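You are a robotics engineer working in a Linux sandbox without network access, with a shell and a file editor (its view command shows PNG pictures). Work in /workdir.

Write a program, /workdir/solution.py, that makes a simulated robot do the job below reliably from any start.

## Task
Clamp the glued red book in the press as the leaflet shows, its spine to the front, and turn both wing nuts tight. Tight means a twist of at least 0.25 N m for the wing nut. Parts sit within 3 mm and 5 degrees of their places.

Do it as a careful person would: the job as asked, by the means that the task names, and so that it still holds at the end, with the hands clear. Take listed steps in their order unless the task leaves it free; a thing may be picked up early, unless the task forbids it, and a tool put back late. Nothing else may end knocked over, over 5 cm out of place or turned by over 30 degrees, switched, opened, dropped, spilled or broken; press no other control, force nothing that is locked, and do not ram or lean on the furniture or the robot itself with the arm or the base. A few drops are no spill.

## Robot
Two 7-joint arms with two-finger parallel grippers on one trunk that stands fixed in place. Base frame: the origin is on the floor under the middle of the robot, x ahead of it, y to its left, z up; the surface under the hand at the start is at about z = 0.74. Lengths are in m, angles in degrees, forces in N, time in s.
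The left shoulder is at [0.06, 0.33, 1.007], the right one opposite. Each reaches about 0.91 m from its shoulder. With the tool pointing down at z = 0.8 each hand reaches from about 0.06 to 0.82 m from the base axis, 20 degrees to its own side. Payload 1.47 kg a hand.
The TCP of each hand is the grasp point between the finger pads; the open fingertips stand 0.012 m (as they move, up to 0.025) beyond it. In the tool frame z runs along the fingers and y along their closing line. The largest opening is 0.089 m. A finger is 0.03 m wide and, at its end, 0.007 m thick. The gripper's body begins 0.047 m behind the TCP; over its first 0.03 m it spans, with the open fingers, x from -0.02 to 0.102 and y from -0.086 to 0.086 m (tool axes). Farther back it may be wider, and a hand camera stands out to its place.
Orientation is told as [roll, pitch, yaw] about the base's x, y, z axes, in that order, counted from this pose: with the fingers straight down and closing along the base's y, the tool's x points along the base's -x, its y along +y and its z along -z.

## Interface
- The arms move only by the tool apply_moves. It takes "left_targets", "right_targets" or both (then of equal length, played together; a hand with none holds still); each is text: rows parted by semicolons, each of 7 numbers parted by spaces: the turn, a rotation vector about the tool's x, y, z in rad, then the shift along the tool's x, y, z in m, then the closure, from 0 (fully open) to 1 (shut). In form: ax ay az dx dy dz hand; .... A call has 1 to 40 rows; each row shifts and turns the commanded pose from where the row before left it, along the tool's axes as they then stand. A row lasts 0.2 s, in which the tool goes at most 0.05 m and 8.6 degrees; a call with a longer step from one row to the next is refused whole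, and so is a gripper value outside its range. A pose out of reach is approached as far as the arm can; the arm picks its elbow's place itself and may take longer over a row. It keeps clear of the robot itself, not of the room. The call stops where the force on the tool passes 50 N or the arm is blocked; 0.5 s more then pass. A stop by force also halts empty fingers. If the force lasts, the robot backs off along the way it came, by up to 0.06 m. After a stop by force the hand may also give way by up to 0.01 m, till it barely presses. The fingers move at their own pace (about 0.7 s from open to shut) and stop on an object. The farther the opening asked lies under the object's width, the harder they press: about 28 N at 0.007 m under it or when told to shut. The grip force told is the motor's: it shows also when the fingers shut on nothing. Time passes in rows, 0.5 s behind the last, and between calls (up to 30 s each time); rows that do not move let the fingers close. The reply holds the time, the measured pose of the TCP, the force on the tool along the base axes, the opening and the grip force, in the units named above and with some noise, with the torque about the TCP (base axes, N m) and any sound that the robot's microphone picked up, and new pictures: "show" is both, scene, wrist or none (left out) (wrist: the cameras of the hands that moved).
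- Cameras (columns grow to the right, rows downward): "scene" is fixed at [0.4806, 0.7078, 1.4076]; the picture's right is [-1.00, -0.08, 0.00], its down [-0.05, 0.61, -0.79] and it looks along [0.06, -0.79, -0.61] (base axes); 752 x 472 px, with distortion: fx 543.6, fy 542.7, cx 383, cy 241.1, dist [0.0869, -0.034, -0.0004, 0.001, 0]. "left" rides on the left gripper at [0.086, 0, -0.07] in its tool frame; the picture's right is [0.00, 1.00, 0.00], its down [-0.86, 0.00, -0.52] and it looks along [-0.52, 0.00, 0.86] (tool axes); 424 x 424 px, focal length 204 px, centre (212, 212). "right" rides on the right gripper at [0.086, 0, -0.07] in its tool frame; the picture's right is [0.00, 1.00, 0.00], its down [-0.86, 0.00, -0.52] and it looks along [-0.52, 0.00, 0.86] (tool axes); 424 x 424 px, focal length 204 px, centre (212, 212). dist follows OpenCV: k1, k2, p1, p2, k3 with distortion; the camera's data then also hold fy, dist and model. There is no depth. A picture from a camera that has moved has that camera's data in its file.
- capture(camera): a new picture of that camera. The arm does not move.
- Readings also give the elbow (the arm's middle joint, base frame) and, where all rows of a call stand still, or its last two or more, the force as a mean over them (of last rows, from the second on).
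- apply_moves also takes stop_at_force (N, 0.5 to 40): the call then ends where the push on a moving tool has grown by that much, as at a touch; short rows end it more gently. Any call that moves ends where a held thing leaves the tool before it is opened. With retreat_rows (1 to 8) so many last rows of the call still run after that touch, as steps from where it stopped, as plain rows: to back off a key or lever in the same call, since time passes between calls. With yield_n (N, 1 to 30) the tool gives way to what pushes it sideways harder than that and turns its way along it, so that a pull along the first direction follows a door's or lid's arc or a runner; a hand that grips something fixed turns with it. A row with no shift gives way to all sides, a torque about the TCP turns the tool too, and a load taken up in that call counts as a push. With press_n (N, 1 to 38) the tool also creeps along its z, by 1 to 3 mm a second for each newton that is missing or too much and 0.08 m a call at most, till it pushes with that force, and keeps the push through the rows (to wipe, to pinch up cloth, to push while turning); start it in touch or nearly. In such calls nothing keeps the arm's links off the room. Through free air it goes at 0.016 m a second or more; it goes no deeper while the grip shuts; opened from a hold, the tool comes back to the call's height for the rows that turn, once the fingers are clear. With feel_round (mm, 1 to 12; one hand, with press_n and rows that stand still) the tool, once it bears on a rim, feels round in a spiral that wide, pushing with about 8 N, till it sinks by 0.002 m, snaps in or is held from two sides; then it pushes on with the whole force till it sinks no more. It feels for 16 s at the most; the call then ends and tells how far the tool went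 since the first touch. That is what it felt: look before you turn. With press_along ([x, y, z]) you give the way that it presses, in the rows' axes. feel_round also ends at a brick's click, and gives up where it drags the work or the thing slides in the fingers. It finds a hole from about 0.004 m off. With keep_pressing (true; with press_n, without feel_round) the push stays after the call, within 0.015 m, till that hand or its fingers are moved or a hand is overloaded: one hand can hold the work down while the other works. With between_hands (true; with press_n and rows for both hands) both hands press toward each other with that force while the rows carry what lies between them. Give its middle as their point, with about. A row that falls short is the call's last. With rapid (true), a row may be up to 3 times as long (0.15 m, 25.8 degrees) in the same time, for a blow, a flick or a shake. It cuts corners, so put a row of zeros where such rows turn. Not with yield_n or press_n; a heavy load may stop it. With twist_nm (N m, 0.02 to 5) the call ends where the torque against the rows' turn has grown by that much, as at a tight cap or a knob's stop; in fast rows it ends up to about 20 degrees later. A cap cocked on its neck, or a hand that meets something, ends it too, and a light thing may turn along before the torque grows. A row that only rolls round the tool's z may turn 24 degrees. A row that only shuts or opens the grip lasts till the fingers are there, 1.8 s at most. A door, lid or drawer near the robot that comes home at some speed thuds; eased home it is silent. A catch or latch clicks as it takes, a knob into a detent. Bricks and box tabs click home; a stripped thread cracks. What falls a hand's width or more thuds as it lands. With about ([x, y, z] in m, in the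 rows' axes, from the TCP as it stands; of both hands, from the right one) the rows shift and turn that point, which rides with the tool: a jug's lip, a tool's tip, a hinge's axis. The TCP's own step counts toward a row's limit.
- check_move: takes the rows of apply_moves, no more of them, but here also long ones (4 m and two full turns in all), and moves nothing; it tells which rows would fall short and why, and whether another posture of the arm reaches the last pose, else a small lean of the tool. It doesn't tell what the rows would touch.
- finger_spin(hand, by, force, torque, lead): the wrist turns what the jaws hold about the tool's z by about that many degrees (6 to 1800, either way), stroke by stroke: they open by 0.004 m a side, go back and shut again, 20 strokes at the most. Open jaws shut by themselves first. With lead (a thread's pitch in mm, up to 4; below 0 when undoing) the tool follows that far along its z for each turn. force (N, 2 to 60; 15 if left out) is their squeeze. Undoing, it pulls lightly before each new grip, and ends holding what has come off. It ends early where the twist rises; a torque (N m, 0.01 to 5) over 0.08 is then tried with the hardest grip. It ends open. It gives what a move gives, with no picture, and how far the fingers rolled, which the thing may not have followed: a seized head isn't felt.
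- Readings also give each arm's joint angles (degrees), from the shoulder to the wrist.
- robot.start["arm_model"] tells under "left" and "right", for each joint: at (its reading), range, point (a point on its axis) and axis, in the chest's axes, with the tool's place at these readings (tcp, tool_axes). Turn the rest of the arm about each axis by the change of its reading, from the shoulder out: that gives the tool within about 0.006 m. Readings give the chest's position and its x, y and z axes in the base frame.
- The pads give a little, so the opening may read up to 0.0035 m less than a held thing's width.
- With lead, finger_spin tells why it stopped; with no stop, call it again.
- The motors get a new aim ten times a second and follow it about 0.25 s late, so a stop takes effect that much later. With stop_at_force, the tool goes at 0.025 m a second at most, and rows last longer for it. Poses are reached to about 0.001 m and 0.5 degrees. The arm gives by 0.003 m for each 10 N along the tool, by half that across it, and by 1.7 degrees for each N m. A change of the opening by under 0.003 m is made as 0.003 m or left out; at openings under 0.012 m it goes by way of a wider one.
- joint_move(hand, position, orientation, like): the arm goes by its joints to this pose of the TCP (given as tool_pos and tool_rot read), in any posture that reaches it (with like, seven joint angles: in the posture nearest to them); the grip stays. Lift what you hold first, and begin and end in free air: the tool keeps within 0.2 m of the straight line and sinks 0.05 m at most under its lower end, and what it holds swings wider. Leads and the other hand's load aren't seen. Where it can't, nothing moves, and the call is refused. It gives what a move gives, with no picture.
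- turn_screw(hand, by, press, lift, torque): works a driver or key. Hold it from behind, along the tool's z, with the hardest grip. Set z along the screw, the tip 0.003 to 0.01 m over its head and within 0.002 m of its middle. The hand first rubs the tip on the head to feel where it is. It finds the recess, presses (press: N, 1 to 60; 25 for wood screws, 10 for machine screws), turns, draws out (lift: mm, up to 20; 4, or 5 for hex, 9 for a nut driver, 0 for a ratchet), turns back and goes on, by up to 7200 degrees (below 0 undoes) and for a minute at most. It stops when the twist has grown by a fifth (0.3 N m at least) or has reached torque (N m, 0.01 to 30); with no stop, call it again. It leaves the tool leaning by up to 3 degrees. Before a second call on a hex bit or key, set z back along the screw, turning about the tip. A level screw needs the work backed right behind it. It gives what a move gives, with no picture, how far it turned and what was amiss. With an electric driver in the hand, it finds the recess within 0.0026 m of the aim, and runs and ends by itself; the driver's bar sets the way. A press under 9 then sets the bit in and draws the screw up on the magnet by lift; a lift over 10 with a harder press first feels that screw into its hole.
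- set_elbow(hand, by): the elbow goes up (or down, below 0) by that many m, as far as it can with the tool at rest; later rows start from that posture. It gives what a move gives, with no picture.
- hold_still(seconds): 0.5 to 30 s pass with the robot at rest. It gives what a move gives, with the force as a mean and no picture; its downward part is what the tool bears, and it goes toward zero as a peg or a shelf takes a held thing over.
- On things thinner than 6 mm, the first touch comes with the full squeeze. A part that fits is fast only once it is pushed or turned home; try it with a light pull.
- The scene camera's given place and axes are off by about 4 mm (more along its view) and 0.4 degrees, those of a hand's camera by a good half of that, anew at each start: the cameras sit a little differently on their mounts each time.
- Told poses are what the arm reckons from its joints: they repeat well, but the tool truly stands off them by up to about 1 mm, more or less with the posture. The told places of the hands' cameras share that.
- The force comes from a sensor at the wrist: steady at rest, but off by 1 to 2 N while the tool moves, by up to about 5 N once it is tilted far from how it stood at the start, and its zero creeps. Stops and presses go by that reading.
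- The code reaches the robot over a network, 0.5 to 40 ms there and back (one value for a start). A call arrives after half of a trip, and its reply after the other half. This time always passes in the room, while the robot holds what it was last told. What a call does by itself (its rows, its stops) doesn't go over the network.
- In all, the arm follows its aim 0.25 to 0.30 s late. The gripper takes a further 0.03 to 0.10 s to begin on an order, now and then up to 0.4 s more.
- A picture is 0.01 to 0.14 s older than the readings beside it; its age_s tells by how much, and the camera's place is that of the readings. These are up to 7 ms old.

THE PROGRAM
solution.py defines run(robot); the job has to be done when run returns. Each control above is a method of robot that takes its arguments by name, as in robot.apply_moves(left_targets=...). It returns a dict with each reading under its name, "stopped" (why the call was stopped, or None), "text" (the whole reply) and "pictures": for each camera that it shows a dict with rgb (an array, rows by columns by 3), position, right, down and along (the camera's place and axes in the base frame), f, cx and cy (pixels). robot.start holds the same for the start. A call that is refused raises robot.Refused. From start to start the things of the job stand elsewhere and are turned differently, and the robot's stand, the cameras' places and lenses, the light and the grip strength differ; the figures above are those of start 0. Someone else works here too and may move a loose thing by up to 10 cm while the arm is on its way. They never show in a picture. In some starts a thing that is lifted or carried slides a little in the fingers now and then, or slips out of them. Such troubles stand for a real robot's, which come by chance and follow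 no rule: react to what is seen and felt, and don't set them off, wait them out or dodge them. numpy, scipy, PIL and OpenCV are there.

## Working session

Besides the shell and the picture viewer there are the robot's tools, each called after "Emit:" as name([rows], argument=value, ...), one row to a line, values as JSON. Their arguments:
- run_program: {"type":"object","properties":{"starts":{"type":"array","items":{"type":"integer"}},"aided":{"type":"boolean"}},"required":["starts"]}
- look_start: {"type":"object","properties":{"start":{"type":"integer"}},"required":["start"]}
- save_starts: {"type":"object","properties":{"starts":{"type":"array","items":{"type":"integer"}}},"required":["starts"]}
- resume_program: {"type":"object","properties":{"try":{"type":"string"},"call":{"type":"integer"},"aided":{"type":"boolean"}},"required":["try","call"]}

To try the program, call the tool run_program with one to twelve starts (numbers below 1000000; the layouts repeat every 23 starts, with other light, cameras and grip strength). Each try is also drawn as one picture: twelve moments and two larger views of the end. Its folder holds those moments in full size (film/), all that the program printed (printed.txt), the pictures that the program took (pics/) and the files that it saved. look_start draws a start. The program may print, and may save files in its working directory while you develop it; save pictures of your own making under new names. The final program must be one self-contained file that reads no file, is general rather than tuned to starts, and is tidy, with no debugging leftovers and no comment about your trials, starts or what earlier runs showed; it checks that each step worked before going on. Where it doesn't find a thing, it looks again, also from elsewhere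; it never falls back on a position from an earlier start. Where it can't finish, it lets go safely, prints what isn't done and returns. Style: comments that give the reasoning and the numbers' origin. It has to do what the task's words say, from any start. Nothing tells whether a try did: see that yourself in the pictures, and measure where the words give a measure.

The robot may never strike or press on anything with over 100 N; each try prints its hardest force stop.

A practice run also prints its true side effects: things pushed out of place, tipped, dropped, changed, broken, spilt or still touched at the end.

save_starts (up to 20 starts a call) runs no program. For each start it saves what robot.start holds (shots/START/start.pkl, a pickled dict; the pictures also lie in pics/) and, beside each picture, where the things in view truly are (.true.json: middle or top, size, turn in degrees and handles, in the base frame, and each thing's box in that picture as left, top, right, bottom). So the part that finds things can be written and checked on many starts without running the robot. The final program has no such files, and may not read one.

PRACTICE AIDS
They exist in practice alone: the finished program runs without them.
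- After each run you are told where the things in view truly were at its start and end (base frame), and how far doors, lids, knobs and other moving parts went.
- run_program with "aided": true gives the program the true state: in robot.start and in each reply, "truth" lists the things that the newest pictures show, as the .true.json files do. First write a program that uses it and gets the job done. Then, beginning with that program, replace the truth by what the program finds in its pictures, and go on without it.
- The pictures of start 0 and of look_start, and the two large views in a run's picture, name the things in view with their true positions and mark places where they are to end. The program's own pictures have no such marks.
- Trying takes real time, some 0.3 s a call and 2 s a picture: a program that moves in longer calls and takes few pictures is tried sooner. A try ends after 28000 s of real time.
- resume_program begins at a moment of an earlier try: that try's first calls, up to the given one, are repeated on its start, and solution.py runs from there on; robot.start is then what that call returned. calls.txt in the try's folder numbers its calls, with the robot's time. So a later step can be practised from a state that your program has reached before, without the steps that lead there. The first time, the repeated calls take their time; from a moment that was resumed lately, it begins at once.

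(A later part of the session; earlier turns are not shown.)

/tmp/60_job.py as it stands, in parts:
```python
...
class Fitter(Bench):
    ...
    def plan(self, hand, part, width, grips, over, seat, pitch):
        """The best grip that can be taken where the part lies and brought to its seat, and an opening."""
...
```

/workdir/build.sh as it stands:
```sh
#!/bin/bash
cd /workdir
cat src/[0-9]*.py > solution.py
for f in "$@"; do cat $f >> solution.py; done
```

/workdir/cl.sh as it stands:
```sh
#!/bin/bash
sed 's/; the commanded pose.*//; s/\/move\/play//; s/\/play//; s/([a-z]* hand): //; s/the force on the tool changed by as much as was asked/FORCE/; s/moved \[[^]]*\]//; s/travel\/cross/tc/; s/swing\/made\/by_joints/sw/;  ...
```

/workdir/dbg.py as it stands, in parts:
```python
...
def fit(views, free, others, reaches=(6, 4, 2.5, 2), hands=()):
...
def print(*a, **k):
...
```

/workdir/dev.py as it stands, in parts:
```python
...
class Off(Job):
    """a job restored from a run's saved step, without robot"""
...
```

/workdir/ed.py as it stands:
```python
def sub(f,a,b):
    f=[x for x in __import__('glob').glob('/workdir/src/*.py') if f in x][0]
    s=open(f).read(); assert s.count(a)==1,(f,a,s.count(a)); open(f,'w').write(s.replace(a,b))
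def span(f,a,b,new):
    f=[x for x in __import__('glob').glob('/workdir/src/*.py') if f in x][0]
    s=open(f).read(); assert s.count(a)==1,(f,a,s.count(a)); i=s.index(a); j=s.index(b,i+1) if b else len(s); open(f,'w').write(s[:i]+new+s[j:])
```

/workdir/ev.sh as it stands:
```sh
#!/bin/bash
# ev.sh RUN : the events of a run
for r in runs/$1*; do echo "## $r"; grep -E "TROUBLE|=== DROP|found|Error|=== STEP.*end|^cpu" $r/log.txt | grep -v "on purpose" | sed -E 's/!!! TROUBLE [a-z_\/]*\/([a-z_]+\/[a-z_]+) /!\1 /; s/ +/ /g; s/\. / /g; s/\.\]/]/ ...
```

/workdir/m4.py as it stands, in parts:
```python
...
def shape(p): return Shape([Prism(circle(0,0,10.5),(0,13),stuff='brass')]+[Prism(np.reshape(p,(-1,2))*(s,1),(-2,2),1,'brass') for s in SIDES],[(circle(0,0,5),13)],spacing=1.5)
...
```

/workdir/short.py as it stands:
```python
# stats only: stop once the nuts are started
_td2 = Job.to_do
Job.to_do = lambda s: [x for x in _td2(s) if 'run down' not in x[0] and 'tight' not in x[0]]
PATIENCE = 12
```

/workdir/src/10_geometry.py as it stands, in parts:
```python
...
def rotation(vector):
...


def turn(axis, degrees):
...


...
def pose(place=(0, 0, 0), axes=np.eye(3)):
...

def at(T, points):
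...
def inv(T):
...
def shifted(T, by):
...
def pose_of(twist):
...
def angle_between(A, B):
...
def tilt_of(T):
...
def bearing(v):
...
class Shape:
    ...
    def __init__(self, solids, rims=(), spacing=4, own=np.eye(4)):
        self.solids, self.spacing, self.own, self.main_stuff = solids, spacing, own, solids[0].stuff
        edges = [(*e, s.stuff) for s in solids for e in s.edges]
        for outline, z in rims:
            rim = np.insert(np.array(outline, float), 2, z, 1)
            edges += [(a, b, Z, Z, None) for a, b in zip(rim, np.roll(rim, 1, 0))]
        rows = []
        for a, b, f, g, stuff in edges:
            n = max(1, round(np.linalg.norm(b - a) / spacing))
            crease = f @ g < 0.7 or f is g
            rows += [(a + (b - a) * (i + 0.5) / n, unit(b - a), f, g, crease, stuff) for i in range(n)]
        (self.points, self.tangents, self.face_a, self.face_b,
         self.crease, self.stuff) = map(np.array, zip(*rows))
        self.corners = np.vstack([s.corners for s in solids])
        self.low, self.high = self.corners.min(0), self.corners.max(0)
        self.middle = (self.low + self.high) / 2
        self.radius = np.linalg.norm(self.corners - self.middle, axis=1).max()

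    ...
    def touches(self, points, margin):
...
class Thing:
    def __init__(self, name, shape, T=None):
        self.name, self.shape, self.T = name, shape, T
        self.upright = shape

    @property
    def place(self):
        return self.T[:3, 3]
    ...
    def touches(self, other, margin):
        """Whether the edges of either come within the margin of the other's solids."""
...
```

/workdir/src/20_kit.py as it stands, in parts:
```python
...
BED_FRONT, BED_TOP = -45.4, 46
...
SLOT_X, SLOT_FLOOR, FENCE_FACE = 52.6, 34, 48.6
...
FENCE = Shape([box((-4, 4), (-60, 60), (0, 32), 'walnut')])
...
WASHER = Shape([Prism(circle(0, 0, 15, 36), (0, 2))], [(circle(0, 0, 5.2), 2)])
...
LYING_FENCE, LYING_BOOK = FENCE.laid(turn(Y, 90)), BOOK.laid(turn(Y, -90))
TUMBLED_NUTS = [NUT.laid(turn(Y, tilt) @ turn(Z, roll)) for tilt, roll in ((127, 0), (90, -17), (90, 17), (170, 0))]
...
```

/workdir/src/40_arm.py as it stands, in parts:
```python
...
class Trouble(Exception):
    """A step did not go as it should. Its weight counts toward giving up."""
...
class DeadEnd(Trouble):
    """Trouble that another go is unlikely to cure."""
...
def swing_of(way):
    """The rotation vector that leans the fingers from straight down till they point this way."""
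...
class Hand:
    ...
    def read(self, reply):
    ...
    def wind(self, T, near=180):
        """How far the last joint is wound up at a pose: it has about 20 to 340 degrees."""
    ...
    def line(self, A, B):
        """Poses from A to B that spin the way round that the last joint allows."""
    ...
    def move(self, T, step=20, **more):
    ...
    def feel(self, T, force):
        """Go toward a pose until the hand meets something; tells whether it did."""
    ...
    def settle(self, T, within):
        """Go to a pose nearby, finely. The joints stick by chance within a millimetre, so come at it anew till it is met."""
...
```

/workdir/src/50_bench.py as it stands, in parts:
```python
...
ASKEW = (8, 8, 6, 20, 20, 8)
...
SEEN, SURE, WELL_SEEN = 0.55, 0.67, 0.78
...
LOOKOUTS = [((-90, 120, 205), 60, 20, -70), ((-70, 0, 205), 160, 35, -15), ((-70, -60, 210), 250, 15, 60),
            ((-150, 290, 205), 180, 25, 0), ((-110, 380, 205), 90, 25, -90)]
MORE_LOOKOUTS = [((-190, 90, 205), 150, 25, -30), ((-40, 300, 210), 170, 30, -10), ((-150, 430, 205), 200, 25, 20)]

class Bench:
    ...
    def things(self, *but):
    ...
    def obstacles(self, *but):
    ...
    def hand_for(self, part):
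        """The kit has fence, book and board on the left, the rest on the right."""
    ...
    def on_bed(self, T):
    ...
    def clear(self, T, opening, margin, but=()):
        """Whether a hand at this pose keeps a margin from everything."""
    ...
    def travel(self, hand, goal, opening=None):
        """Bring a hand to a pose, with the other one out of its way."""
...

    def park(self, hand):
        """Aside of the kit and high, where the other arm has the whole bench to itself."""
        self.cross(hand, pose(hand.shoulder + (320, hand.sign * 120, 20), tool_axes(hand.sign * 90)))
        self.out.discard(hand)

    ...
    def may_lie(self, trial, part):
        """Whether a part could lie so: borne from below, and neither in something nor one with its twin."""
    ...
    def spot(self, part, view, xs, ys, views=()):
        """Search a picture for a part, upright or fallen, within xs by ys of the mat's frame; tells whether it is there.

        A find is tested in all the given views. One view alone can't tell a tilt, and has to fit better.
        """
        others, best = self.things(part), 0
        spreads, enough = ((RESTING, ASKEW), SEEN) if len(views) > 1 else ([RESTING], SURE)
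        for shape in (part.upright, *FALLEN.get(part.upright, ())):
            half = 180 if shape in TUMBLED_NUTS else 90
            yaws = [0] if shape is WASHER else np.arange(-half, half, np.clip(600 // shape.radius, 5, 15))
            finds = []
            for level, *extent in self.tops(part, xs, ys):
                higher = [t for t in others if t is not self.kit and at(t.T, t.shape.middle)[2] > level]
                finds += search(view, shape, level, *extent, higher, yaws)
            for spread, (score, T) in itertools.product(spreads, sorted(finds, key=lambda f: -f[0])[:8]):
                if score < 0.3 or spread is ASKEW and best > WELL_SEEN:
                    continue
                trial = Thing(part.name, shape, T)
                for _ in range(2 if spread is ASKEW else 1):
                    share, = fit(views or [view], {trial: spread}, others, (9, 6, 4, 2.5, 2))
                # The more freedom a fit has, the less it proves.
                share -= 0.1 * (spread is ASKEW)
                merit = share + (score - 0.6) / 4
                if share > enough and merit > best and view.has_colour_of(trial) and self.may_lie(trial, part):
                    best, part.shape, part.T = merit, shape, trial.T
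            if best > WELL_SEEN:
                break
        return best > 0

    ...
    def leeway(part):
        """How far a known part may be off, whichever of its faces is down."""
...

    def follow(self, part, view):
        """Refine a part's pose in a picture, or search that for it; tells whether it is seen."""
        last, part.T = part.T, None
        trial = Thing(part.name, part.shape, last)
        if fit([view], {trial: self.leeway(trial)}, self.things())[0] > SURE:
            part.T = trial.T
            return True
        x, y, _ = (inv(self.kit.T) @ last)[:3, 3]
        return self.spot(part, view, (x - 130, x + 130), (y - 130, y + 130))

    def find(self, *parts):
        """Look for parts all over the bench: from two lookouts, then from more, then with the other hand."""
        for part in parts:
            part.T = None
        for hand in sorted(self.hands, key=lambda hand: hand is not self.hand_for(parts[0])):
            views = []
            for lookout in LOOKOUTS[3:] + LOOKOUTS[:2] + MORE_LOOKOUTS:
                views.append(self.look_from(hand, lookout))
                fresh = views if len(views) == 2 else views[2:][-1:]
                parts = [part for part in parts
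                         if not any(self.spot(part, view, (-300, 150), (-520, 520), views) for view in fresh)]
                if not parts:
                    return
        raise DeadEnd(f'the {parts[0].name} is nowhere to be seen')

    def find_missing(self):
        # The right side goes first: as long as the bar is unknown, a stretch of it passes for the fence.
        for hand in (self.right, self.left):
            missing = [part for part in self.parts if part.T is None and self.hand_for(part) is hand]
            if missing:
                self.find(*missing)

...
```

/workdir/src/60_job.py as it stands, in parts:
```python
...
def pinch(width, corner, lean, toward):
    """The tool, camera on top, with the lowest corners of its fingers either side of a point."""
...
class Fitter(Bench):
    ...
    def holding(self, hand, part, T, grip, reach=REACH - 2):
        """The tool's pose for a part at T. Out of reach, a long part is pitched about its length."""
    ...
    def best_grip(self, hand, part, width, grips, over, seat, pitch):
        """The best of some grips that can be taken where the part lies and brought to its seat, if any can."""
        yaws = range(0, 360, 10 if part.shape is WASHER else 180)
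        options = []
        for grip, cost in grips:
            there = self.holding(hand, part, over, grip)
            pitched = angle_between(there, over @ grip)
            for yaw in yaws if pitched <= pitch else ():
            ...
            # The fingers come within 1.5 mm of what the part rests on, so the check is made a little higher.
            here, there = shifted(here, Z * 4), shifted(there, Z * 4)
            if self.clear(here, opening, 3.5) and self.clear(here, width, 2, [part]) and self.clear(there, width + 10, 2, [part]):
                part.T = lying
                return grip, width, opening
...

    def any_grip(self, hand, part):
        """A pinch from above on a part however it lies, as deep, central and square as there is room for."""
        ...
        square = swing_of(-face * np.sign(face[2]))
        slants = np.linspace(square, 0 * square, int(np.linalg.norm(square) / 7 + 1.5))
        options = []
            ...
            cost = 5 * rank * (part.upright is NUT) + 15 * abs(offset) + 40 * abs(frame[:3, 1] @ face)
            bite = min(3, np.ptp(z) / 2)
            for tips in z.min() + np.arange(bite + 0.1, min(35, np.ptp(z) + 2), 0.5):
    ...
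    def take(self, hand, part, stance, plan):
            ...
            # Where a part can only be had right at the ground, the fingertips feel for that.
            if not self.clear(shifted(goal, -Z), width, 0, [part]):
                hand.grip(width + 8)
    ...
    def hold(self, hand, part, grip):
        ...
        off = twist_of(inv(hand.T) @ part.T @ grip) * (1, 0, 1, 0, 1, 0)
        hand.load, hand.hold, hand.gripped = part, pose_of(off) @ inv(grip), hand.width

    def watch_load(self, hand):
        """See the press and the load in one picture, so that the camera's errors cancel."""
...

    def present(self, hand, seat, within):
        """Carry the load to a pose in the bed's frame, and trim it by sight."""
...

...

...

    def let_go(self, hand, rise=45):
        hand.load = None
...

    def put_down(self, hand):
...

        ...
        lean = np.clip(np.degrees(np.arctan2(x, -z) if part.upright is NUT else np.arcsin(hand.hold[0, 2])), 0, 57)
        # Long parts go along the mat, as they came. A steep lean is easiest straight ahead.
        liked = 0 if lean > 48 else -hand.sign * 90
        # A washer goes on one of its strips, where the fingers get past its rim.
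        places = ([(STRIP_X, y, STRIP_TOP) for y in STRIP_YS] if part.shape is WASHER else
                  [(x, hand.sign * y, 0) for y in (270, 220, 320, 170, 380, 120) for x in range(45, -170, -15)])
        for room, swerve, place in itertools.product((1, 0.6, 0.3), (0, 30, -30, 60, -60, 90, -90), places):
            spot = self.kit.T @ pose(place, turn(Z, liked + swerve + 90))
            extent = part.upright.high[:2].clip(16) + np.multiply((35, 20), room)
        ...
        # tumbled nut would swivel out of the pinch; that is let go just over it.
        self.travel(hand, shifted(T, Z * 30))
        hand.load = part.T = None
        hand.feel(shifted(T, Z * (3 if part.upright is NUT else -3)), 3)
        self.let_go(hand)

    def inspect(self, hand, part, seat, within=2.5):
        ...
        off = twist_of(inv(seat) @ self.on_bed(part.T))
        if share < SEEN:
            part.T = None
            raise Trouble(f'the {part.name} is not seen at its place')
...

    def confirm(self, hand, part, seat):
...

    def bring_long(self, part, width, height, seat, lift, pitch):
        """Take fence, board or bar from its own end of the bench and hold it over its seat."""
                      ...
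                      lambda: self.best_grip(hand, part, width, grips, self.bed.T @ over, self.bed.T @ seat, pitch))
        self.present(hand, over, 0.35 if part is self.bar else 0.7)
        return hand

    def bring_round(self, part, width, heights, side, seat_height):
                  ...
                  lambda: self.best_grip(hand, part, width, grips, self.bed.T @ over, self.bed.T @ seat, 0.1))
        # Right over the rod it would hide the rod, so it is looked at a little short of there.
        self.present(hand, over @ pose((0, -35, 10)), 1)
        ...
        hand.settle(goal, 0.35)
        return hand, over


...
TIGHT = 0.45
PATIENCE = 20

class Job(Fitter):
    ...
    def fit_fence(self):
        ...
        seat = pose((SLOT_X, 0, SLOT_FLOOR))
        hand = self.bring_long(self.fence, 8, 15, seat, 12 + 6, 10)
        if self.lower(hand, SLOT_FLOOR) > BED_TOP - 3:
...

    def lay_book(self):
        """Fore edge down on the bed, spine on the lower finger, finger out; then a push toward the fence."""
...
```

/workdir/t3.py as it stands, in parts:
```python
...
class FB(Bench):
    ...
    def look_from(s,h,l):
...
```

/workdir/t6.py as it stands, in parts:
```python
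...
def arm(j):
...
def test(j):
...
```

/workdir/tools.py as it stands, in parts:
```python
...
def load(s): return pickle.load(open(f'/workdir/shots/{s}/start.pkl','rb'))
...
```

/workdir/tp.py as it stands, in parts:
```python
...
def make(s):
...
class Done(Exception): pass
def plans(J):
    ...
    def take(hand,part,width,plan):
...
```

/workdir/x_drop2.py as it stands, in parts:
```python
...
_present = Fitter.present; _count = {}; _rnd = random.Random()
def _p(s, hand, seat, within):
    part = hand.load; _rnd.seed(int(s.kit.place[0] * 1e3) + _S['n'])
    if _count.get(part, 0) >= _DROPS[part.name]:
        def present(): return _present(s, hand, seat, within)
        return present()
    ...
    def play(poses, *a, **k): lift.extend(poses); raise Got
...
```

```bash
cd /workdir && cp -r src src_041 && python3 - <<'E'
from ed import *
# 3. book's worn edges
sub('10_', """        self.solids, self.spacing, self.own, self.main_stuff = solids, spacing, own, solids[0].stuff
""", """        self.solids, self.spacing, self.own, self.main_stuff = solids, spacing, own, solids[0].stuff
        # The book's cloth edges are rounded, so a quarter fewer of them can be found.
        self.crisp = 0.75 if self.main_stuff == 'red' else 1
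""")
sub('10_', """        self.upright = shape

""", """        self.upright = shape
        self.views = []                   # the pictures in which it was last found

""")
sub('50_', """                # The more freedom a fit has, the less it proves.
                share -= 0.1 * (spread is ASKEW)
""", """                # The more freedom a fit has, the less it proves.
                share = share / shape.crisp - 0.1 * (spread is ASKEW)
""")
sub('50_', """                    best, part.shape, part.T = merit, shape, trial.T
""", """                    best, part.shape, part.T, part.views = merit, shape, trial.T, list(views)
""")
span('50_', '    def follow(self', '    def find_missing', '''    def follow(self, part, view):
        """Refine a part's pose in a close picture, or search that for it; tells whether it is seen."""
        last, part.T = part.T, None
        for askew in (False, True)[:1 + bool(part.views)]:
            trial = Thing(part.name, part.shape, last)
            # It may lean on something, which only shows together with the pictures from afar.
            for _ in range(2 * askew):
                fit([*part.views, view], {trial: ASKEW}, self.things())
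            share, = fit([view], {trial: self.leeway(trial)}, self.things())
            if share > SURE * part.shape.crisp and (not askew or self.may_lie(trial, part)):
                part.T = trial.T
                return True
        x, y, _ = (inv(self.kit.T) @ last)[:3, 3]
        return self.spot(part, view, (x - 130, x + 130), (y - 130, y + 130))

    def find(self, *parts):
        """Look for parts all over the bench: from three lookouts, then from more, then with the other hand."""
        for part in parts:
            part.T = None
        for hand in sorted(self.hands, key=lambda hand: hand is not self.hand_for(parts[0])):
            views = []
            for lookout in LOOKOUTS[3:] + MORE_LOOKOUTS + LOOKOUTS[:2]:
                views.append(self.look_from(hand, lookout))
                fresh = views if len(views) == 3 else views[3:][-1:]
                parts = [part for part in parts
                         if not any(self.spot(part, view, (-300, 150), (-520, 520), views) for view in fresh)]
                if not parts:
                    return
        raise DeadEnd(f'the {parts[0].name} is nowhere to be seen')

''')
sub('50_', """MORE_LOOKOUTS = [((-190, 90, 205), 150, 25, -30), ((-40, 300, 210), 170, 30, -10), ((-150, 430, 205), 200, 25, 20)]""",
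"""MORE_LOOKOUTS = [((-40, 300, 210), 170, 30, -10), ((-190, 90, 205), 150, 25, -30), ((-150, 430, 205), 200, 25, 20)]""")
sub('60_', """        if share < SEEN:
            part.T = None""", """        if share < SEEN * part.shape.crisp:
            part.T = None""")
# 5.
sub('60_', """            here, there = shifted(here, Z * 4), shifted(there, Z * 4)
            if self.clear(here, opening, 3.5) and self.clear(here, width, 2, [part]) and self.clear(there, width + 10, 2, [part]):
""", """            if (self.clear(shifted(here, Z * 4), opening, 3.5) and self.clear(here, width, 0.5, [part]) and
                    self.clear(shifted(there, Z * 4), width + 10, 2, [part])):
""")
sub('60_', """            if not self.clear(shifted(goal, -Z), width, 0, [part]):""", """            if stance is None and not self.clear(shifted(goal, -Z), width, 0, [part]):""")
# 7.
sub('60_', "int(np.linalg.norm(square) / 7 + 1.5)", "int(np.linalg.norm(square) / 5 + 1.5)")
sub('60_', "bite = min(3, np.ptp(z) / 2)", "bite = min(2, np.ptp(z) / 2)")
sub('60_', "PATIENCE = 20", "PATIENCE = 25")
sub('60_', """        hand.load, hand.hold, hand.gripped = part, pose_of(off) @ inv(grip), hand.width
""", """        hand.load, hand.hold, hand.gripped, part.views = part, pose_of(off) @ inv(grip), hand.width, []
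""")
# 1. and 2.
span('60_', '    def present(self', '    def let_go', '''    def present(self, hand, seat, within, aside=(0, 0, 0)):
        """Carry the load to a pose in the bed's frame, trimmed by sight.

        Where it would hide its goal there, or be mistaken for it, it is looked at a little aside and above.
        """
        def goal(offset=(0, 0, 0)):
            return self.holding(hand, hand.load, self.bed.T @ seat @ pose(offset), inv(hand.hold))

        self.travel(hand, goal(aside))
        for _ in range(3):
            self.watch_load(hand)
            if np.linalg.norm((goal(aside) - hand.T)[:3, 3]) < 4:
                break
            hand.move(goal(aside), 10)
        if any(aside):
            hand.move(goal(Z * aside[2]))
            if hand.feel(goal(), 4):
                raise Trouble(f'the {hand.load.name} hangs lower than it seemed to')
        hand.settle(goal(), within)

    def lower(self, hand, height, force=4):
        """Lower the load till it bears, which should be at about this height; gives the height reached."""
        # Taking over the load's weight, the give of arm and pads and the stop's delay use up to 4 mm.
        if not hand.feel(shifted(hand.aim, Z * (height - 9 - self.on_bed(hand.load.T)[2, 3])), force):
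            raise Trouble(f'the {hand.load.name} met nothing where it should bear')
        return self.on_bed(hand.load.T)[2, 3]

''')
sub('60_', "def bring_long(self, part, width, height, seat, lift, pitch):", "def bring_long(self, part, width, height, seat, lift, pitch, aside=(0, 0, 0)):")
sub('60_', "        self.present(hand, over, 0.35 if part is self.bar else 0.7)", "        self.present(hand, over, 0.35 if part is self.bar else 0.7, aside)")
span('60_', "        # Right over the rod it would hide the rod", "        return hand, over", "        self.present(hand, over, 0.35, (0, -35, 10))\n")
span('60_', "        hand = self.bring_long(self.fence, 8, 15", "    def lay_book", '''        hand = self.bring_long(self.fence, 8, 15, seat, BED_TOP + 6 - SLOT_FLOOR, 10, (-20, 0, 15))
        if self.lower(hand, SLOT_FLOOR) > BED_TOP - 3:
            raise Trouble('the fence missed its slot')
        self.let_go(hand, 60)
        # From straight above, the empty slot would look just like the fence.
        hand.move(shifted(hand.aim, (-70, 0, 10)))
        self.confirm(hand, self.fence, seat)

''')
# 6.
sub('60_', """        # Long parts go along the mat, as they came. A steep lean is easiest straight ahead.
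        liked = 0 if lean > 48 else -hand.sign * 90
""", """        # Long parts go along the mat, as they came. A steep lean is easiest straight ahead.
        liked = bearing(hand.aim[:3, 0]) if part.shape is WASHER else 0 if lean > 48 else -hand.sign * 90
""")
sub('60_', """        for room, swerve, place in itertools.product((1, 0.6, 0.3), (0, 30, -30, 60, -60, 90, -90), places):
""", """        places.sort(key=lambda place: np.linalg.norm(at(self.kit.T, place) - part.place))
        for room, swerve, place in itertools.product((1, 0.6, 0.3), (0, 30, -30, 60, -60, 90, -90), places):
""")
sub('60_', """        self.travel(hand, shifted(T, Z * 30))
        hand.load = part.T = None
""", """        self.carry_low(hand, shifted(T, Z * 30))
        hand.load = part.T = None
""")
sub('50_', '''    def park(self, hand):''', '''    def carry_low(self, hand, goal):
        """Go straight where there is room for hand and load, so that an unsure hold has no height to fail at."""
        part, way = hand.load, hand.line(hand.aim, goal)
        if all(self.clear(T, hand.width, 8, [part]) and
               not any(Thing(part.name, part.shape, T @ hand.hold).touches(t, 8) for t in self.obstacles(part)) for T in way):
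            hand.play(way)
        else:
            self.travel(hand, goal)

    def park(self, hand):''')
E
./build.sh && python3 -c "import solution" && cat tp.py | head -40; cat t3.py | head -50
```

```text
from dev import *
import sys,time
class R:
    class Refused(Exception): pass
def make(s):
    r=R();r.start=tools.load(s%23);J=Job(r);th=true_things(s)
    J.kit.T=J.bed.T=th[0].T
    for t in th[2:]:
        p=next(p for p in J.parts if p.shape is t.shape and p.T is None);p.T=t.T
    return J
class Done(Exception): pass
def plans(J):
    out=[]
    def take(hand,part,width,plan):
        g,o=plan();lean=np.degrees(np.arccos(-g[2,2]));here=J.holding(hand,part,part.T,g)
        out.append(f'{part.name[:2]} L{lean:.0f} y{g[1,3]:.0f} +{o-width:.0f} k{angle_between(here,part.T@g):.0f} w{hand.wind(here):.0f}');raise Done
    J.take=take
    seats=[(J.fence,pose((SLOT_X,0,34))),(J.book,pose((48.6,0,58),turn(Y,-90))),(J.board,pose((0.5,0,70))),(J.bar,pose((0,0,96)))]+[(J.washers[i],pose((0,SIDES[i]*105,118))) for i in (0,1)]+[(J.nuts[i],pose((0,SIDES[i]*105,127.8))) for i in (0,1)]
    steps=[J.fit_fence,J.lay_book,J.lay_board,J.fit_bar]+[functools.partial(f,i) for f in (J.fit_washer,J.start_nut) for i in (0,1)]
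    for st,(p,seat) in zip(steps,seats):
        if p.T is None: out.append('none');continue
        try: st()
        except Done: pass
        except Trouble as e: out.append('FAIL '+p.name)
        p.T=J.bed.T@seat;J.seats[p]=seat
    return out
if __name__=='__main__':
  for s in map(int,sys.argv[1:]) if sys.argv[1:] else range(23):
    t0=time.time();J=make(s);print(s,J.kit.place[:2].round().astype(int),'|'.join(plans(J)),f'{time.time()-t0:.0f}s')
from dev import *
import time,sys
class FB(Bench):
    def __init__(s,d):
        s.d=d;S.Hand=lambda r,side: FH(side);Bench.__init__(s,None);s.n={}
        for h in s.hands: h.sign=1 if h.side=='left' else -1;h.aim=np.eye(4)
    def guess_press(s): return shifted(true_things(int(s.d.split('start')[1]))[0].T,(20,-10,0))
    def park(s,h): pass
    def look_from(s,h,l):
        s.n[h]=s.n.get(h,0)+1;return view_of(sorted(glob.glob(s.d+f'/pics/*{h.side}.png'))[s.n[h]],h)
for d in sorted(glob.glob(sys.argv[1])):
    t0=time.time();B=FB(d);B.survey();th=true_things(int(d.split('start')[1]));out=''
    for p in B.parts:
        if p.T is None: out+=f' {p.name}:MISSING';continue
        t=min([t for t in th if t.shape is p.shape],key=lambda t:np.linalg.norm(t.place-p.place),default=None)
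        if t is None: out+=' notruth';continue
        e=at(inv(B.kit.T)@p.T,p.shape.middle)-at(inv(th[0].T)@t.T,p.shape.middle);a=wrap(bearing(p.T[:3,1])-bearing(t.T[:3,1]),180)*(p.shape is not WASHER)
        out+=f' {p.name[:2]}:{np.linalg.norm(e):.1f}/{a:.0f}'
    print(d[-7:],out,f'{time.time()-t0:.0f}s')
```

```bash
cd /workdir && python3 - <<'E'
s=open('tp.py').read()
s=s.replace("def take(hand,part,width,plan):\n        g,o=plan();","def take(hand,part,stance,plan):\n        way=plan()\n        if not way: raise Trouble('x')\n        g,width,o=way;")
s=s.replace("out.append(f'{part.name[:2]} L{lean:.0f} y{g[1,3]:.0f} +{o-width:.0f} k{angle_between(here,part.T@g):.0f} w{hand.wind(here):.0f}')","out.append(f'{part.name[:2]}{lean:.0f}/{g[1,3]:.0f}+{o-width:.0f}k{angle_between(here,part.T@g):.0f}')")
open('tp.py','w').write(s)
s=open('x_drop2.py').read()
s=s.replace("def _p(s, hand, seat, within):","def _p(s, hand, seat, within, *a):").replace("_present(s, hand, seat, within)","_present(s, hand, seat, within, *a)")
open('x_drop2.py','w').write(s)
E
nproc; time (seq 0 22 | xargs -P 4 -n 6 python3 tp.py | sort -n)
```

```text
2
0 [685 -85] fe38/7+24k0|bo25/-3+24k0|pr30/7+24k0|cr30/-7+24k0|wa40/-4+24k0|wa40/-4+24k0|wi40/-5+24k0|wi40/-5+24k0 1s
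1 [635  15] fe30/7+24k0|bo25/-3+24k0|pr30/7+24k0|cr30/-7+24k0|wa40/-4+24k0|wa40/-4+24k0|wi40/-5+24k0|wi40/-5+24k0 1s
2 [685 -35] fe30/7+24k0|bo25/-3+24k0|pr30/7+24k0|cr30/-7+24k0|wa40/-4+24k0|wa40/-4+24k0|wi40/-5+24k0|wi40/-5+24k0 1s
3 [685 115] fe30/7+24k0|bo25/-3+24k0|pr30/7+24k0|cr30/-7+24k0|wa40/-4+24k0|wa40/-4+24k0|wi40/-5+24k0|wi40/-5+24k0 1s
4 [685 -85] fe38/7+24k0|bo25/-3+24k0|pr30/7+24k0|cr30/-7+24k0|wa40/-4+24k0|wa40/-4+24k0|wi40/-5+24k0|wi40/-5+24k0 1s
5 [685 115] FAIL fence|bo25/-3+24k0|pr30/7+24k0|cr30/-7+24k0|wa40/-4+24k0|wa40/-4+24k0|wi40/-5+24k0|wi40/-5+24k0 1s
6 [685 -85] fe38/7+24k0|bo25/-3+24k0|pr30/7+24k0|cr30/-7+24k0|wa40/-4+24k0|wa40/-4+24k0|wi40/-5+24k0|wi40/-5+24k0 1s
7 [735 115] fe30/7+24k0|bo25/-3+24k3|pr30/7+24k0|cr45/-46+24k0|wa45/-7+24k0|wa40/-4+24k0|wi45/-7+24k0|wi40/-5+24k0 1s
8 [635 115] fe30/7+24k0|bo25/-3+24k0|pr30/7+24k0|cr30/-7+24k0|wa40/-4+24k0|wa40/-4+24k0|wi40/-5+24k0|wi40/-5+24k0 1s
9 [685 -35] fe30/7+24k0|bo25/-3+24k0|pr30/7+24k0|cr30/-7+24k0|wa40/-4+24k0|wa40/-4+24k0|wi40/-5+24k0|wi40/-5+24k0 1s
10 [635 -35] fe30/7+24k0|bo25/-3+24k0|pr30/7+24k0|cr30/-7+24k0|wa40/-4+24k0|wa40/-4+24k0|wi40/-5+24k0|wi40/-5+24k0 1s
11 [685  65] fe30/7+24k0|bo25/-3+24k0|pr30/7+24k0|cr30/-7+24k0|wa40/-4+24k0|wa40/-4+24k0|wi40/-5+24k0|wi40/-5+24k0 1s
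12 [685  15] fe30/7+24k0|bo25/-3+24k0|pr30/7+24k0|cr30/-7+24k0|wa40/-4+24k0|wa40/-4+24k0|wi40/-5+24k0|wi40/-5+24k0 1s
13 [685  15] fe30/7+24k0|bo25/-3+24k0|pr30/7+24k0|cr30/-7+24k0|wa40/-4+24k0|wa40/-4+24k0|wi40/-5+24k0|wi40/-5+24k0 1s
14 [685  15] fe30/7+24k0|bo25/-3+24k0|pr30/7+24k0|cr30/-7+24k0|wa40/-4+24k0|wa40/-4+24k0|wi40/-5+24k0|wi40/-5+24k0 1s
15 [685  65] fe30/7+24k0|bo25/-3+24k0|pr30/7+24k0|cr30/-7+24k0|wa40/-4+24k0|wa40/-4+24k0|wi40/-5+24k0|wi40/-5+24k0 1s
16 [685 -35] fe30/7+24k0|bo25/-3+24k0|pr30/7+24k0|cr30/-7+24k0|wa40/-4+24k0|wa40/-4+24k0|wi40/-5+24k0|wi40/-5+24k0 1s
17 [635 115] fe30/7+24k0|bo25/-3+24k0|pr30/7+24k0|cr30/-7+24k0|wa40/-4+24k0|wa40/-4+24k0|wi40/-5+24k0|wi40/-5+24k0 1s
18 [735  65] fe30/7+24k0|bo25/-3+24k2|pr30/7+24k0|cr45/-6+24k0|wa40/-4+24k0|wa40/-4+24k0|wi40/-5+24k0|wi40/-5+24k0 2s
19 [685  65] fe30/7+24k0|bo25/-3+24k0|pr30/7+24k0|cr30/-7+24k0|wa40/-4+24k0|wa40/-4+24k0|wi40/-5+24k0|wi40/-5+24k0 1s
20 [685  65] fe30/7+24k0|bo25/-3+24k0|pr30/7+24k0|cr30/-7+24k0|wa40/-4+24k0|wa40/-4+24k0|wi40/-5+24k0|wi40/-5+24k0 1s
21 [735  15] fe38/7+24k0|bo25/-3+24k1|pr30/7+24k0|cr30/-7+24k0|wa40/-4+24k0|wa40/-4+24k0|wi40/-5+24k0|wi40/-5+24k0 1s
22 [685  65] fe30/7+24k0|bo25/-3+24k0|pr30/7+24k0|cr30/-7+24k0|wa40/-4+24k0|wa40/-4+24k0|wi40/-5+24k0|wi40/-5+24k0 1s
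real	0m6.822s
user	0m13.086s
sys	0m0.380s
```

```bash
cd /workdir && cat > t7.py <<'E'
from tp import *
J=make(5); f=J.fence; c=at(f.T,FENCE.middle); f.shape=LYING_FENCE; f.T=pose((c[0],c[1],c[2]-4),turn(Z,bearing(f.T[:3,1])-90)); print(J.on_bed(f.T)[:3,3]); print(plans(J)[0])
for s in (0,7):
  J=make(s); h=J.left
  for lean in (10,20,30,38,45):
   for off in (0,20):
    g=pinch(8,np.array([0,off+15*np.cos(np.radians(2*lean)),15]),lean,-90)
    seat=pose((SLOT_X,0,SLOT_FLOOR))
    def m(T,w): 
        return max([k for k in (-1,0,2,5,10,15) if k<0 or J.clear(T,w,k,[J.fence])])
    H=lambda d: J.holding(h,J.fence,J.bed.T@shifted(seat,d),g)
    print(s,lean,off,m(H((0,0,0)),18),m(H((-20,0,33)),8),[m(shifted(H((0,0,0)),np.array((-70*k,0,60+10*k))),20) for k in (0,.5,1)])
E
python3 t7.py; python3 - <<'E'
from t6 import *
j=Off('040_start211',52); arm(j); 
for p in j.parts:
    if p.T is not None: print(p.name, j.on_bed(p.T)[:3,3].round(), round(tilt_of(p.T)))
test(j)
E
```

```text
[-237.  177.   -9.]
fe30/27+24k0
0 10 0 -1 15 [15, 15, 15]
0 10 20 -1 15 [15, 15, 15]
0 20 0 0 15 [15, 15, 15]
0 20 20 0 15 [15, 15, 15]
0 30 0 0 15 [15, 15, 15]
0 30 20 0 15 [15, 15, 15]
0 38 0 2 10 [15, 15, 15]
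0 38 20 -1 10 [15, 15, 15]
0 45 0 -1 10 [15, 15, 15]
0 45 20 -1 2 [15, 15, 15]
7 10 0 0 15 [15, 15, 15]
7 10 20 0 15 [15, 15, 15]
7 20 0 0 15 [15, 15, 15]
7 20 20 0 15 [15, 15, 15]
7 30 0 0 15 [15, 15, 15]
7 30 20 0 15 [15, 15, 15]
7 38 0 0 10 [15, 15, 15]
7 38 20 -1 10 [15, 15, 15]
7 45 0 -1 10 [15, 15, 15]
7 45 20 -1 2 [10, 15, 15]
cross bar [  30. -280.    0.] 0
wing nut [-135. -250.   -0.] 0
wing nut [-140. -320.    0.] 0
washer [ -57. -220.    8.] 0
washer [ -57. -320.    8.] 0Traceback (most recent call last):
  File "<stdin>", line 5, in <module>
  File "/workdir/t6.py", line 10, in test
    g,w,o=j.any_grip(h,p); T=p.T@g
          ~~~~~~~~~~^^^^^
  File "/workdir/solution.py", line 981, in any_grip
    points, middle, along = at(part.T, part.shape.points), at(part.T, part.shape.middle), part.T[:3, 1]
                            ~~^^^^^^^^^^^^^^^^^^^^^^^^^^^
  File "/workdir/solution.py", line 33, in at
    return np.asarray(points, float) @ T[:3, :3].T + T[:3, 3]
                                       ~^^^^^^^^
TypeError: 'NoneType' object is not subscriptable
```

```bash
cd /workdir && cat > t8.py <<'E'
# synthetic resting poses of a dropped part: drop it with a tilt until it touches, keep those that are near a minimum of height
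from tp import *
from scipy.optimize import minimize
rng=np.random.default_rng(int(sys.argv[2]) if len(sys.argv)>2 else 0)
what=sys.argv[1]
def rest(J,part,shape,xy,yaw):
    obs=[t for t in J.obstacles(part)]
    def height(a):
        R=turn(Z,yaw)@rotation((a[0],a[1],0)); lo,hi=-12,45
        for _ in range(9):
            z=(lo+hi)/2; t=Thing('x',shape,J.kit.T@pose((*xy,z+shape.middle[2]),R)@pose(-shape.middle))
            if any(t.touches(o,0) for o in obs): lo=z
            else: hi=z
        return hi,J.kit.T@pose((*xy,hi+shape.middle[2]),R)@pose(-shape.middle)
    a=np.zeros(2);h=height(a)[0]
    for step in (6,3,1.5,.7):
        for _ in range(6):
            c=[(height(a+step*np.array(d))[0],d) for d in ((1,0),(-1,0),(0,1),(0,-1),(.7,.7),(-.7,.7),(.7,-.7),(-.7,-.7))]
            b=min(c)
            if b[0]<h-.05: h=b[0];a=a+step*np.array(b[1])
            else: break
    return height(a)[1]
n=bad=0
for k in range(int(sys.argv[3]) if len(sys.argv)>3 else 20):
    s=int(rng.integers(23)); J=make(s)
    if what=='fence': p=J.fence; sh=LYING_FENCE; xy=(-177+rng.normal()*20,270+rng.normal()*15); yaw=rng.normal()*20
    if what=='washer': p=J.washers[0]; sh=WASHER; xy=(-57+rng.normal()*15,-220+rng.normal()*15); yaw=0
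    if what=='nut': p=J.nuts[0]; sh=TUMBLED_NUTS[rng.integers(3)]; xy=(-135+rng.normal()*35,-250+rng.normal()*35); yaw=rng.uniform(0,360)
    p.shape=sh; p.T=None; p.T=rest(J,p,sh,xy,yaw); h=J.hand_for(p)
    o=f"{s} {J.on_bed(p.T)[:3,3].round()} yaw {yaw:.0f} tilt {tilt_of(p.T):.0f} {p.T[2,:2]} "
    try:
        g,w,_=J.any_grip(h,p); T=p.T@g; o+=f"w{w:.0f} lean {np.linalg.norm(swing_of(T[:3,2])):.0f}"
    except Trouble: o+='DEAD'; bad+=1
    n+=1
    if 'DEAD' in o: print(o)
print(what,bad,'of',n)
E
time (python3 t8.py fence 0 40 & python3 t8.py washer 0 40; wait; python3 t8.py nut 0 30)
```

```text
fence 0 of 40
washer 0 of 40
nut 0 of 30
real	0m29.209s
user	0m38.985s
sys	0m0.258s
```

```bash
cd /workdir
./build.sh dbg.py && python3 -c "import solution" && grep -n "def carry_low\|def present\|def lower\|PATIENCE =" solution.py
```

```text
760:    def carry_low(self, hand, goal):
1076:    def present(self, hand, seat, within, aside=(0, 0, 0)):
1096:    def lower(self, hand, height, force=4):
1194:PATIENCE = 25
```

```bash
cd /workdir && ./build.sh dbg.py short.py
```

```text
(no output)
```

Emit:
run_program(starts=[235,237,245], aided=true)

```text
start 235: the program ran to its end; ended at 449 s after 307 calls; force stops 0; side effects: none; picture: runs/042_start235/film.png
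truly, at the start (base frame, m): fence strip middle [0.448, 0.292, 0.744], turned -75.0 degrees; glued book middle [0.725, 0.385, 0.803], turned 0.0 degrees; pressing board middle [0.59, 0.483, 0.762], turned 98.0 degrees; cross bar middle [0.715, -0.165, 0.76], turned -90.0 degrees; washer middle [0.628, -0.105, 0.758], turned -90.0 degrees; washer middle [0.628, -0.205, 0.758], turned -90.0 degrees; wing nut middle [0.538, -0.061, 0.762], turned 162.0 degrees; wing nut middle [0.543, -0.28, 0.762], turned -154.0 degrees; press kit board middle [0.63, 0.115, 0.759], turned -90.0 degrees; book press bed middle [0.685, 0.115, 0.814], turned -90.0 degrees
truly, at the end (base frame, m): fence strip middle [0.738, 0.115, 0.799], turned -90.0 degrees; glued book middle [0.68, 0.116, 0.807], turned 178.0 degrees; pressing board middle [0.687, 0.114, 0.832], turned -90.0 degrees; cross bar middle [0.686, 0.115, 0.856], turned -90.0 degrees; washer middle [0.686, 0.22, 0.868], turned -44.0 degrees; washer middle [0.686, 0.01, 0.868], turned -74.0 degrees; wing nut middle [0.685, 0.01, 0.89], turned -153.0 degrees; wing nut middle [0.685, 0.22, 0.89], turned -140.0 degrees
The book is clamped and both wing nuts are tight.

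start 237: the program ran to its end; ended at 539 s after 375 calls; force stops 0; side effects: none; picture: runs/042_start237/film.png
truly, at the start (base frame, m): fence strip middle [0.558, 0.385, 0.765], turned -90.0 degrees; glued book middle [0.775, 0.385, 0.803], turned 0.0 degrees; pressing board middle [0.665, 0.395, 0.762], turned -179.0 degrees; cross bar middle [0.765, -0.165, 0.76], turned -90.0 degrees; washer middle [0.678, -0.105, 0.758], turned -90.0 degrees; washer middle [0.678, -0.205, 0.758], turned -90.0 degrees; wing nut middle [0.579, -0.133, 0.762], turned -68.0 degrees; wing nut middle [0.559, -0.281, 0.762], turned -27.0 degrees
truly, at the end (base frame, m): fence strip middle [0.79, 0.115, 0.799], turned 90.0 degrees; glued book middle [0.731, 0.115, 0.807], turned -177.0 degrees; pressing board middle [0.737, 0.114, 0.832], turned 90.0 degrees; cross bar middle [0.736, 0.114, 0.856], turned -90.0 degrees; washer middle [0.735, 0.219, 0.868], turned -48.0 degrees; washer middle [0.736, 0.01, 0.868], turned -76.0 degrees; wing nut middle [0.736, 0.01, 0.89], turned 22.0 degrees; wing nut middle [0.736, 0.22, 0.89], turned 59.0 degrees
The book is clamped and both wing nuts are tight.

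start 245: the program ran to its end; ended at 382 s after 264 calls; force stops 0; side effects: none; picture: runs/042_start245/film.png
truly, at the start (base frame, m): fence strip middle [0.473, 0.392, 0.756], turned -90.0 degrees; glued book middle [0.725, 0.335, 0.803], turned 0.0 degrees; pressing board middle [0.611, 0.301, 0.762], turned -78.0 degrees; cross bar middle [0.715, -0.215, 0.76], turned -90.0 degrees; washer middle [0.628, -0.155, 0.758], turned -90.0 degrees; washer middle [0.628, -0.255, 0.758], turned -90.0 degrees; wing nut middle [0.573, -0.149, 0.762], turned -25.0 degrees; wing nut middle [0.559, -0.311, 0.762], turned 119.0 degrees; press kit board middle [0.63, 0.065, 0.759], turned -90.0 degrees; book press bed middle [0.685, 0.065, 0.814], turned -90.0 degrees
truly, at the end (base frame, m): fence strip middle [0.738, 0.064, 0.799], turned 90.0 degrees; glued book middle [0.68, 0.063, 0.807], turned -177.0 degrees; pressing board middle [0.686, 0.064, 0.832], turned -90.0 degrees; cross bar middle [0.685, 0.064, 0.856], turned -90.0 degrees; washer middle [0.684, -0.04, 0.868], turned -83.0 degrees; washer middle [0.684, 0.17, 0.868], turned -63.0 degrees; wing nut middle [0.685, -0.04, 0.89], turned 25.0 degrees; wing nut middle [0.685, 0.17, 0.89], turned -141.0 degrees
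The book is clamped and both wing nuts are tight.
```

```bash
cd /workdir && ./ev.sh 042; for r in runs/042*; do grep -E "fit@.*fence" $r/log.txt | ./cl.sh; done; grep -hE "lower/feel" runs/042*/log.txt | awk '{print $3}' | sort | uniq -c
```

```text
## runs/042_start235
!take/any_grip the fence lies where the hand cannot take it
 found book up [ 40 270 53] tilt 0/0 err [ 2.9 -0.4 -2.3] true tilt 90
 found pressing board up [-95 368 13] tilt 0/0 err [ 2.7 0.1 -1.2] true tilt 0
 found fence fallen [-237 177 -5] tilt 0/90 err [ 2.5 0.3 -0.9] true tilt 90
!!! TROUBLE work/fit_washer the washer missed its rod
 found washer up [ -58 -221 9] tilt 0/0 err [ 2.5 -0.1 -1 ] true tilt 0
cpu 34.223153316
## runs/042_start237
 found washer up [ -57 -219 9] tilt 0/0 err [1.6 1.5 0.3] true tilt 0
 found washer up [ -56 -219 9] tilt 0/0 err [1.8 1.5 0.3] true tilt 0
 found washer up [ -56 -220 9] tilt 0/0 err [2 1.4 0.3] true tilt 0
 found washer up [ -57 -220 9] tilt 0/0 err [1.7 1.3 0.3] true tilt 0
!!! TROUBLE work/fit_washer the washer missed its rod
cpu 34.270501143999994
## runs/042_start245
!play/arrive the washer slipped out of the fingers
 found wing nut up [-127 -376 13] tilt 0/0 err [ 0.5 -1.4 -1.3] true tilt 0
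 found wing nut up [-112 -214 13] tilt 0/0 err [ 0.9 -1.5 -1.3] true tilt 0
 found washer up [ -57 -320 9] tilt 0/0 err [ 0.9 -1.6 -1.1] true tilt 0
 found washer up [ -56 -221 9] tilt 0/0 err [ 1.1 -0.9 -1 ] true tilt 0
cpu 29.108165634
 fit@54 _long/take/stayed/follow fence share 0.95 onbed [-237.1 177.3 -9.1 -0. -0. 14.6] est-true [ 2.4 0.3 -0.9] tilt 90 yaw -75.0
 fit@57 _long/take/stayed/follow fence share 0.93 onbed [-237.3 177.3 -9.2 -0. -0. 14.5] est-true [ 2.2 0.3 -1. ] tilt 90 yaw -75.0
 fit@63 _long/present/watch_load fence share 0.94 onbed [-41.1 0.3 52.9 0.7 -0.1 -0.7] est-true [ 2.4 -0.5 -2. ] tilt 90 yaw -91.0
 fit@69 ence/raise_fence/inspect fence share 0.89 onbed [-40.2 -0.7 46. -0. -0. 0.1] est-true [ 2.4 -0.5 -0.9] tilt 90 yaw -90.0
 fit@79 _long/present/watch_load fence share 0.88 onbed [33. -0.5 64.5 -0.2 0.4 0.1] est-true [ 2.9 -0.9 -1.4] tilt 1 yaw -90.0
 fit@88 it_fence/confirm/inspect fence share 0.90 onbed [52.6 -1.3 34. -0. 0. -0.2] est-true [ 2.3 -2.2 -0.9] tilt 0 yaw -90.0
 fit@44 _long/take/stayed/follow fence share 0.87 onbed [-177.4 269.3 -0.2 0. -0. -179.9] est-true [0.5 0.1 0.4] tilt 0 yaw -90.0
 fit@47 _long/take/stayed/follow fence share 0.92 onbed [-177.7 269.2 -0.2 0. -0. -180. ] est-true [ 0.2 -0.1 0.4] tilt 0 yaw -90.0
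 fit@53 _long/present/watch_load fence share 0.86 onbed [31.9 0.1 64.6 -0.7 0.2 -0.1] est-true [ 1.1 0.6 -1.1] tilt 0 yaw 90.0
 fit@62 it_fence/confirm/inspect fence share 0.82 onbed [52.6 0.9 34. -0. 0. 0.3] est-true [1.8 0.4 0.3] tilt 0 yaw 90.0
 fit@40 _long/take/stayed/follow fence share 0.93 onbed [-212.3 327.3 -9.3 0.1 -0.1 -179.6] est-true [ 1.7 -0.9 -0.5] tilt 0 yaw -90.0
 fit@43 _long/take/stayed/follow fence share 0.91 onbed [-212.4 327.5 -9.3 0.1 -0.1 -179.6] est-true [ 1.6 -0.8 -0.5] tilt 0 yaw -90.0
 fit@49 _long/present/watch_load fence share 0.90 onbed [32.7 -0.4 66.9 0.1 0.2 0.4] est-true [ 1.3 -1.6 -0.9] tilt 0 yaw 90.0
 fit@58 it_fence/confirm/inspect fence share 0.92 onbed [52.9 -0.2 34. -0. 0. -0.3] est-true [ 1.5 -2.3 -0.8] tilt 0 yaw 90.0
      1 fit_fence/raise_fence/lower/feel/move/play
      3 work/fit_bar/lower/feel/move/play
      3 work/fit_fence/lower/feel/move/play
      8 work/fit_washer/lower/feel/move/play
      3 work/lay_board/lower/feel/move/play
      3 work/lay_book/lower/feel/move/play
      6 work/start_nut/lower/feel/move/play
```

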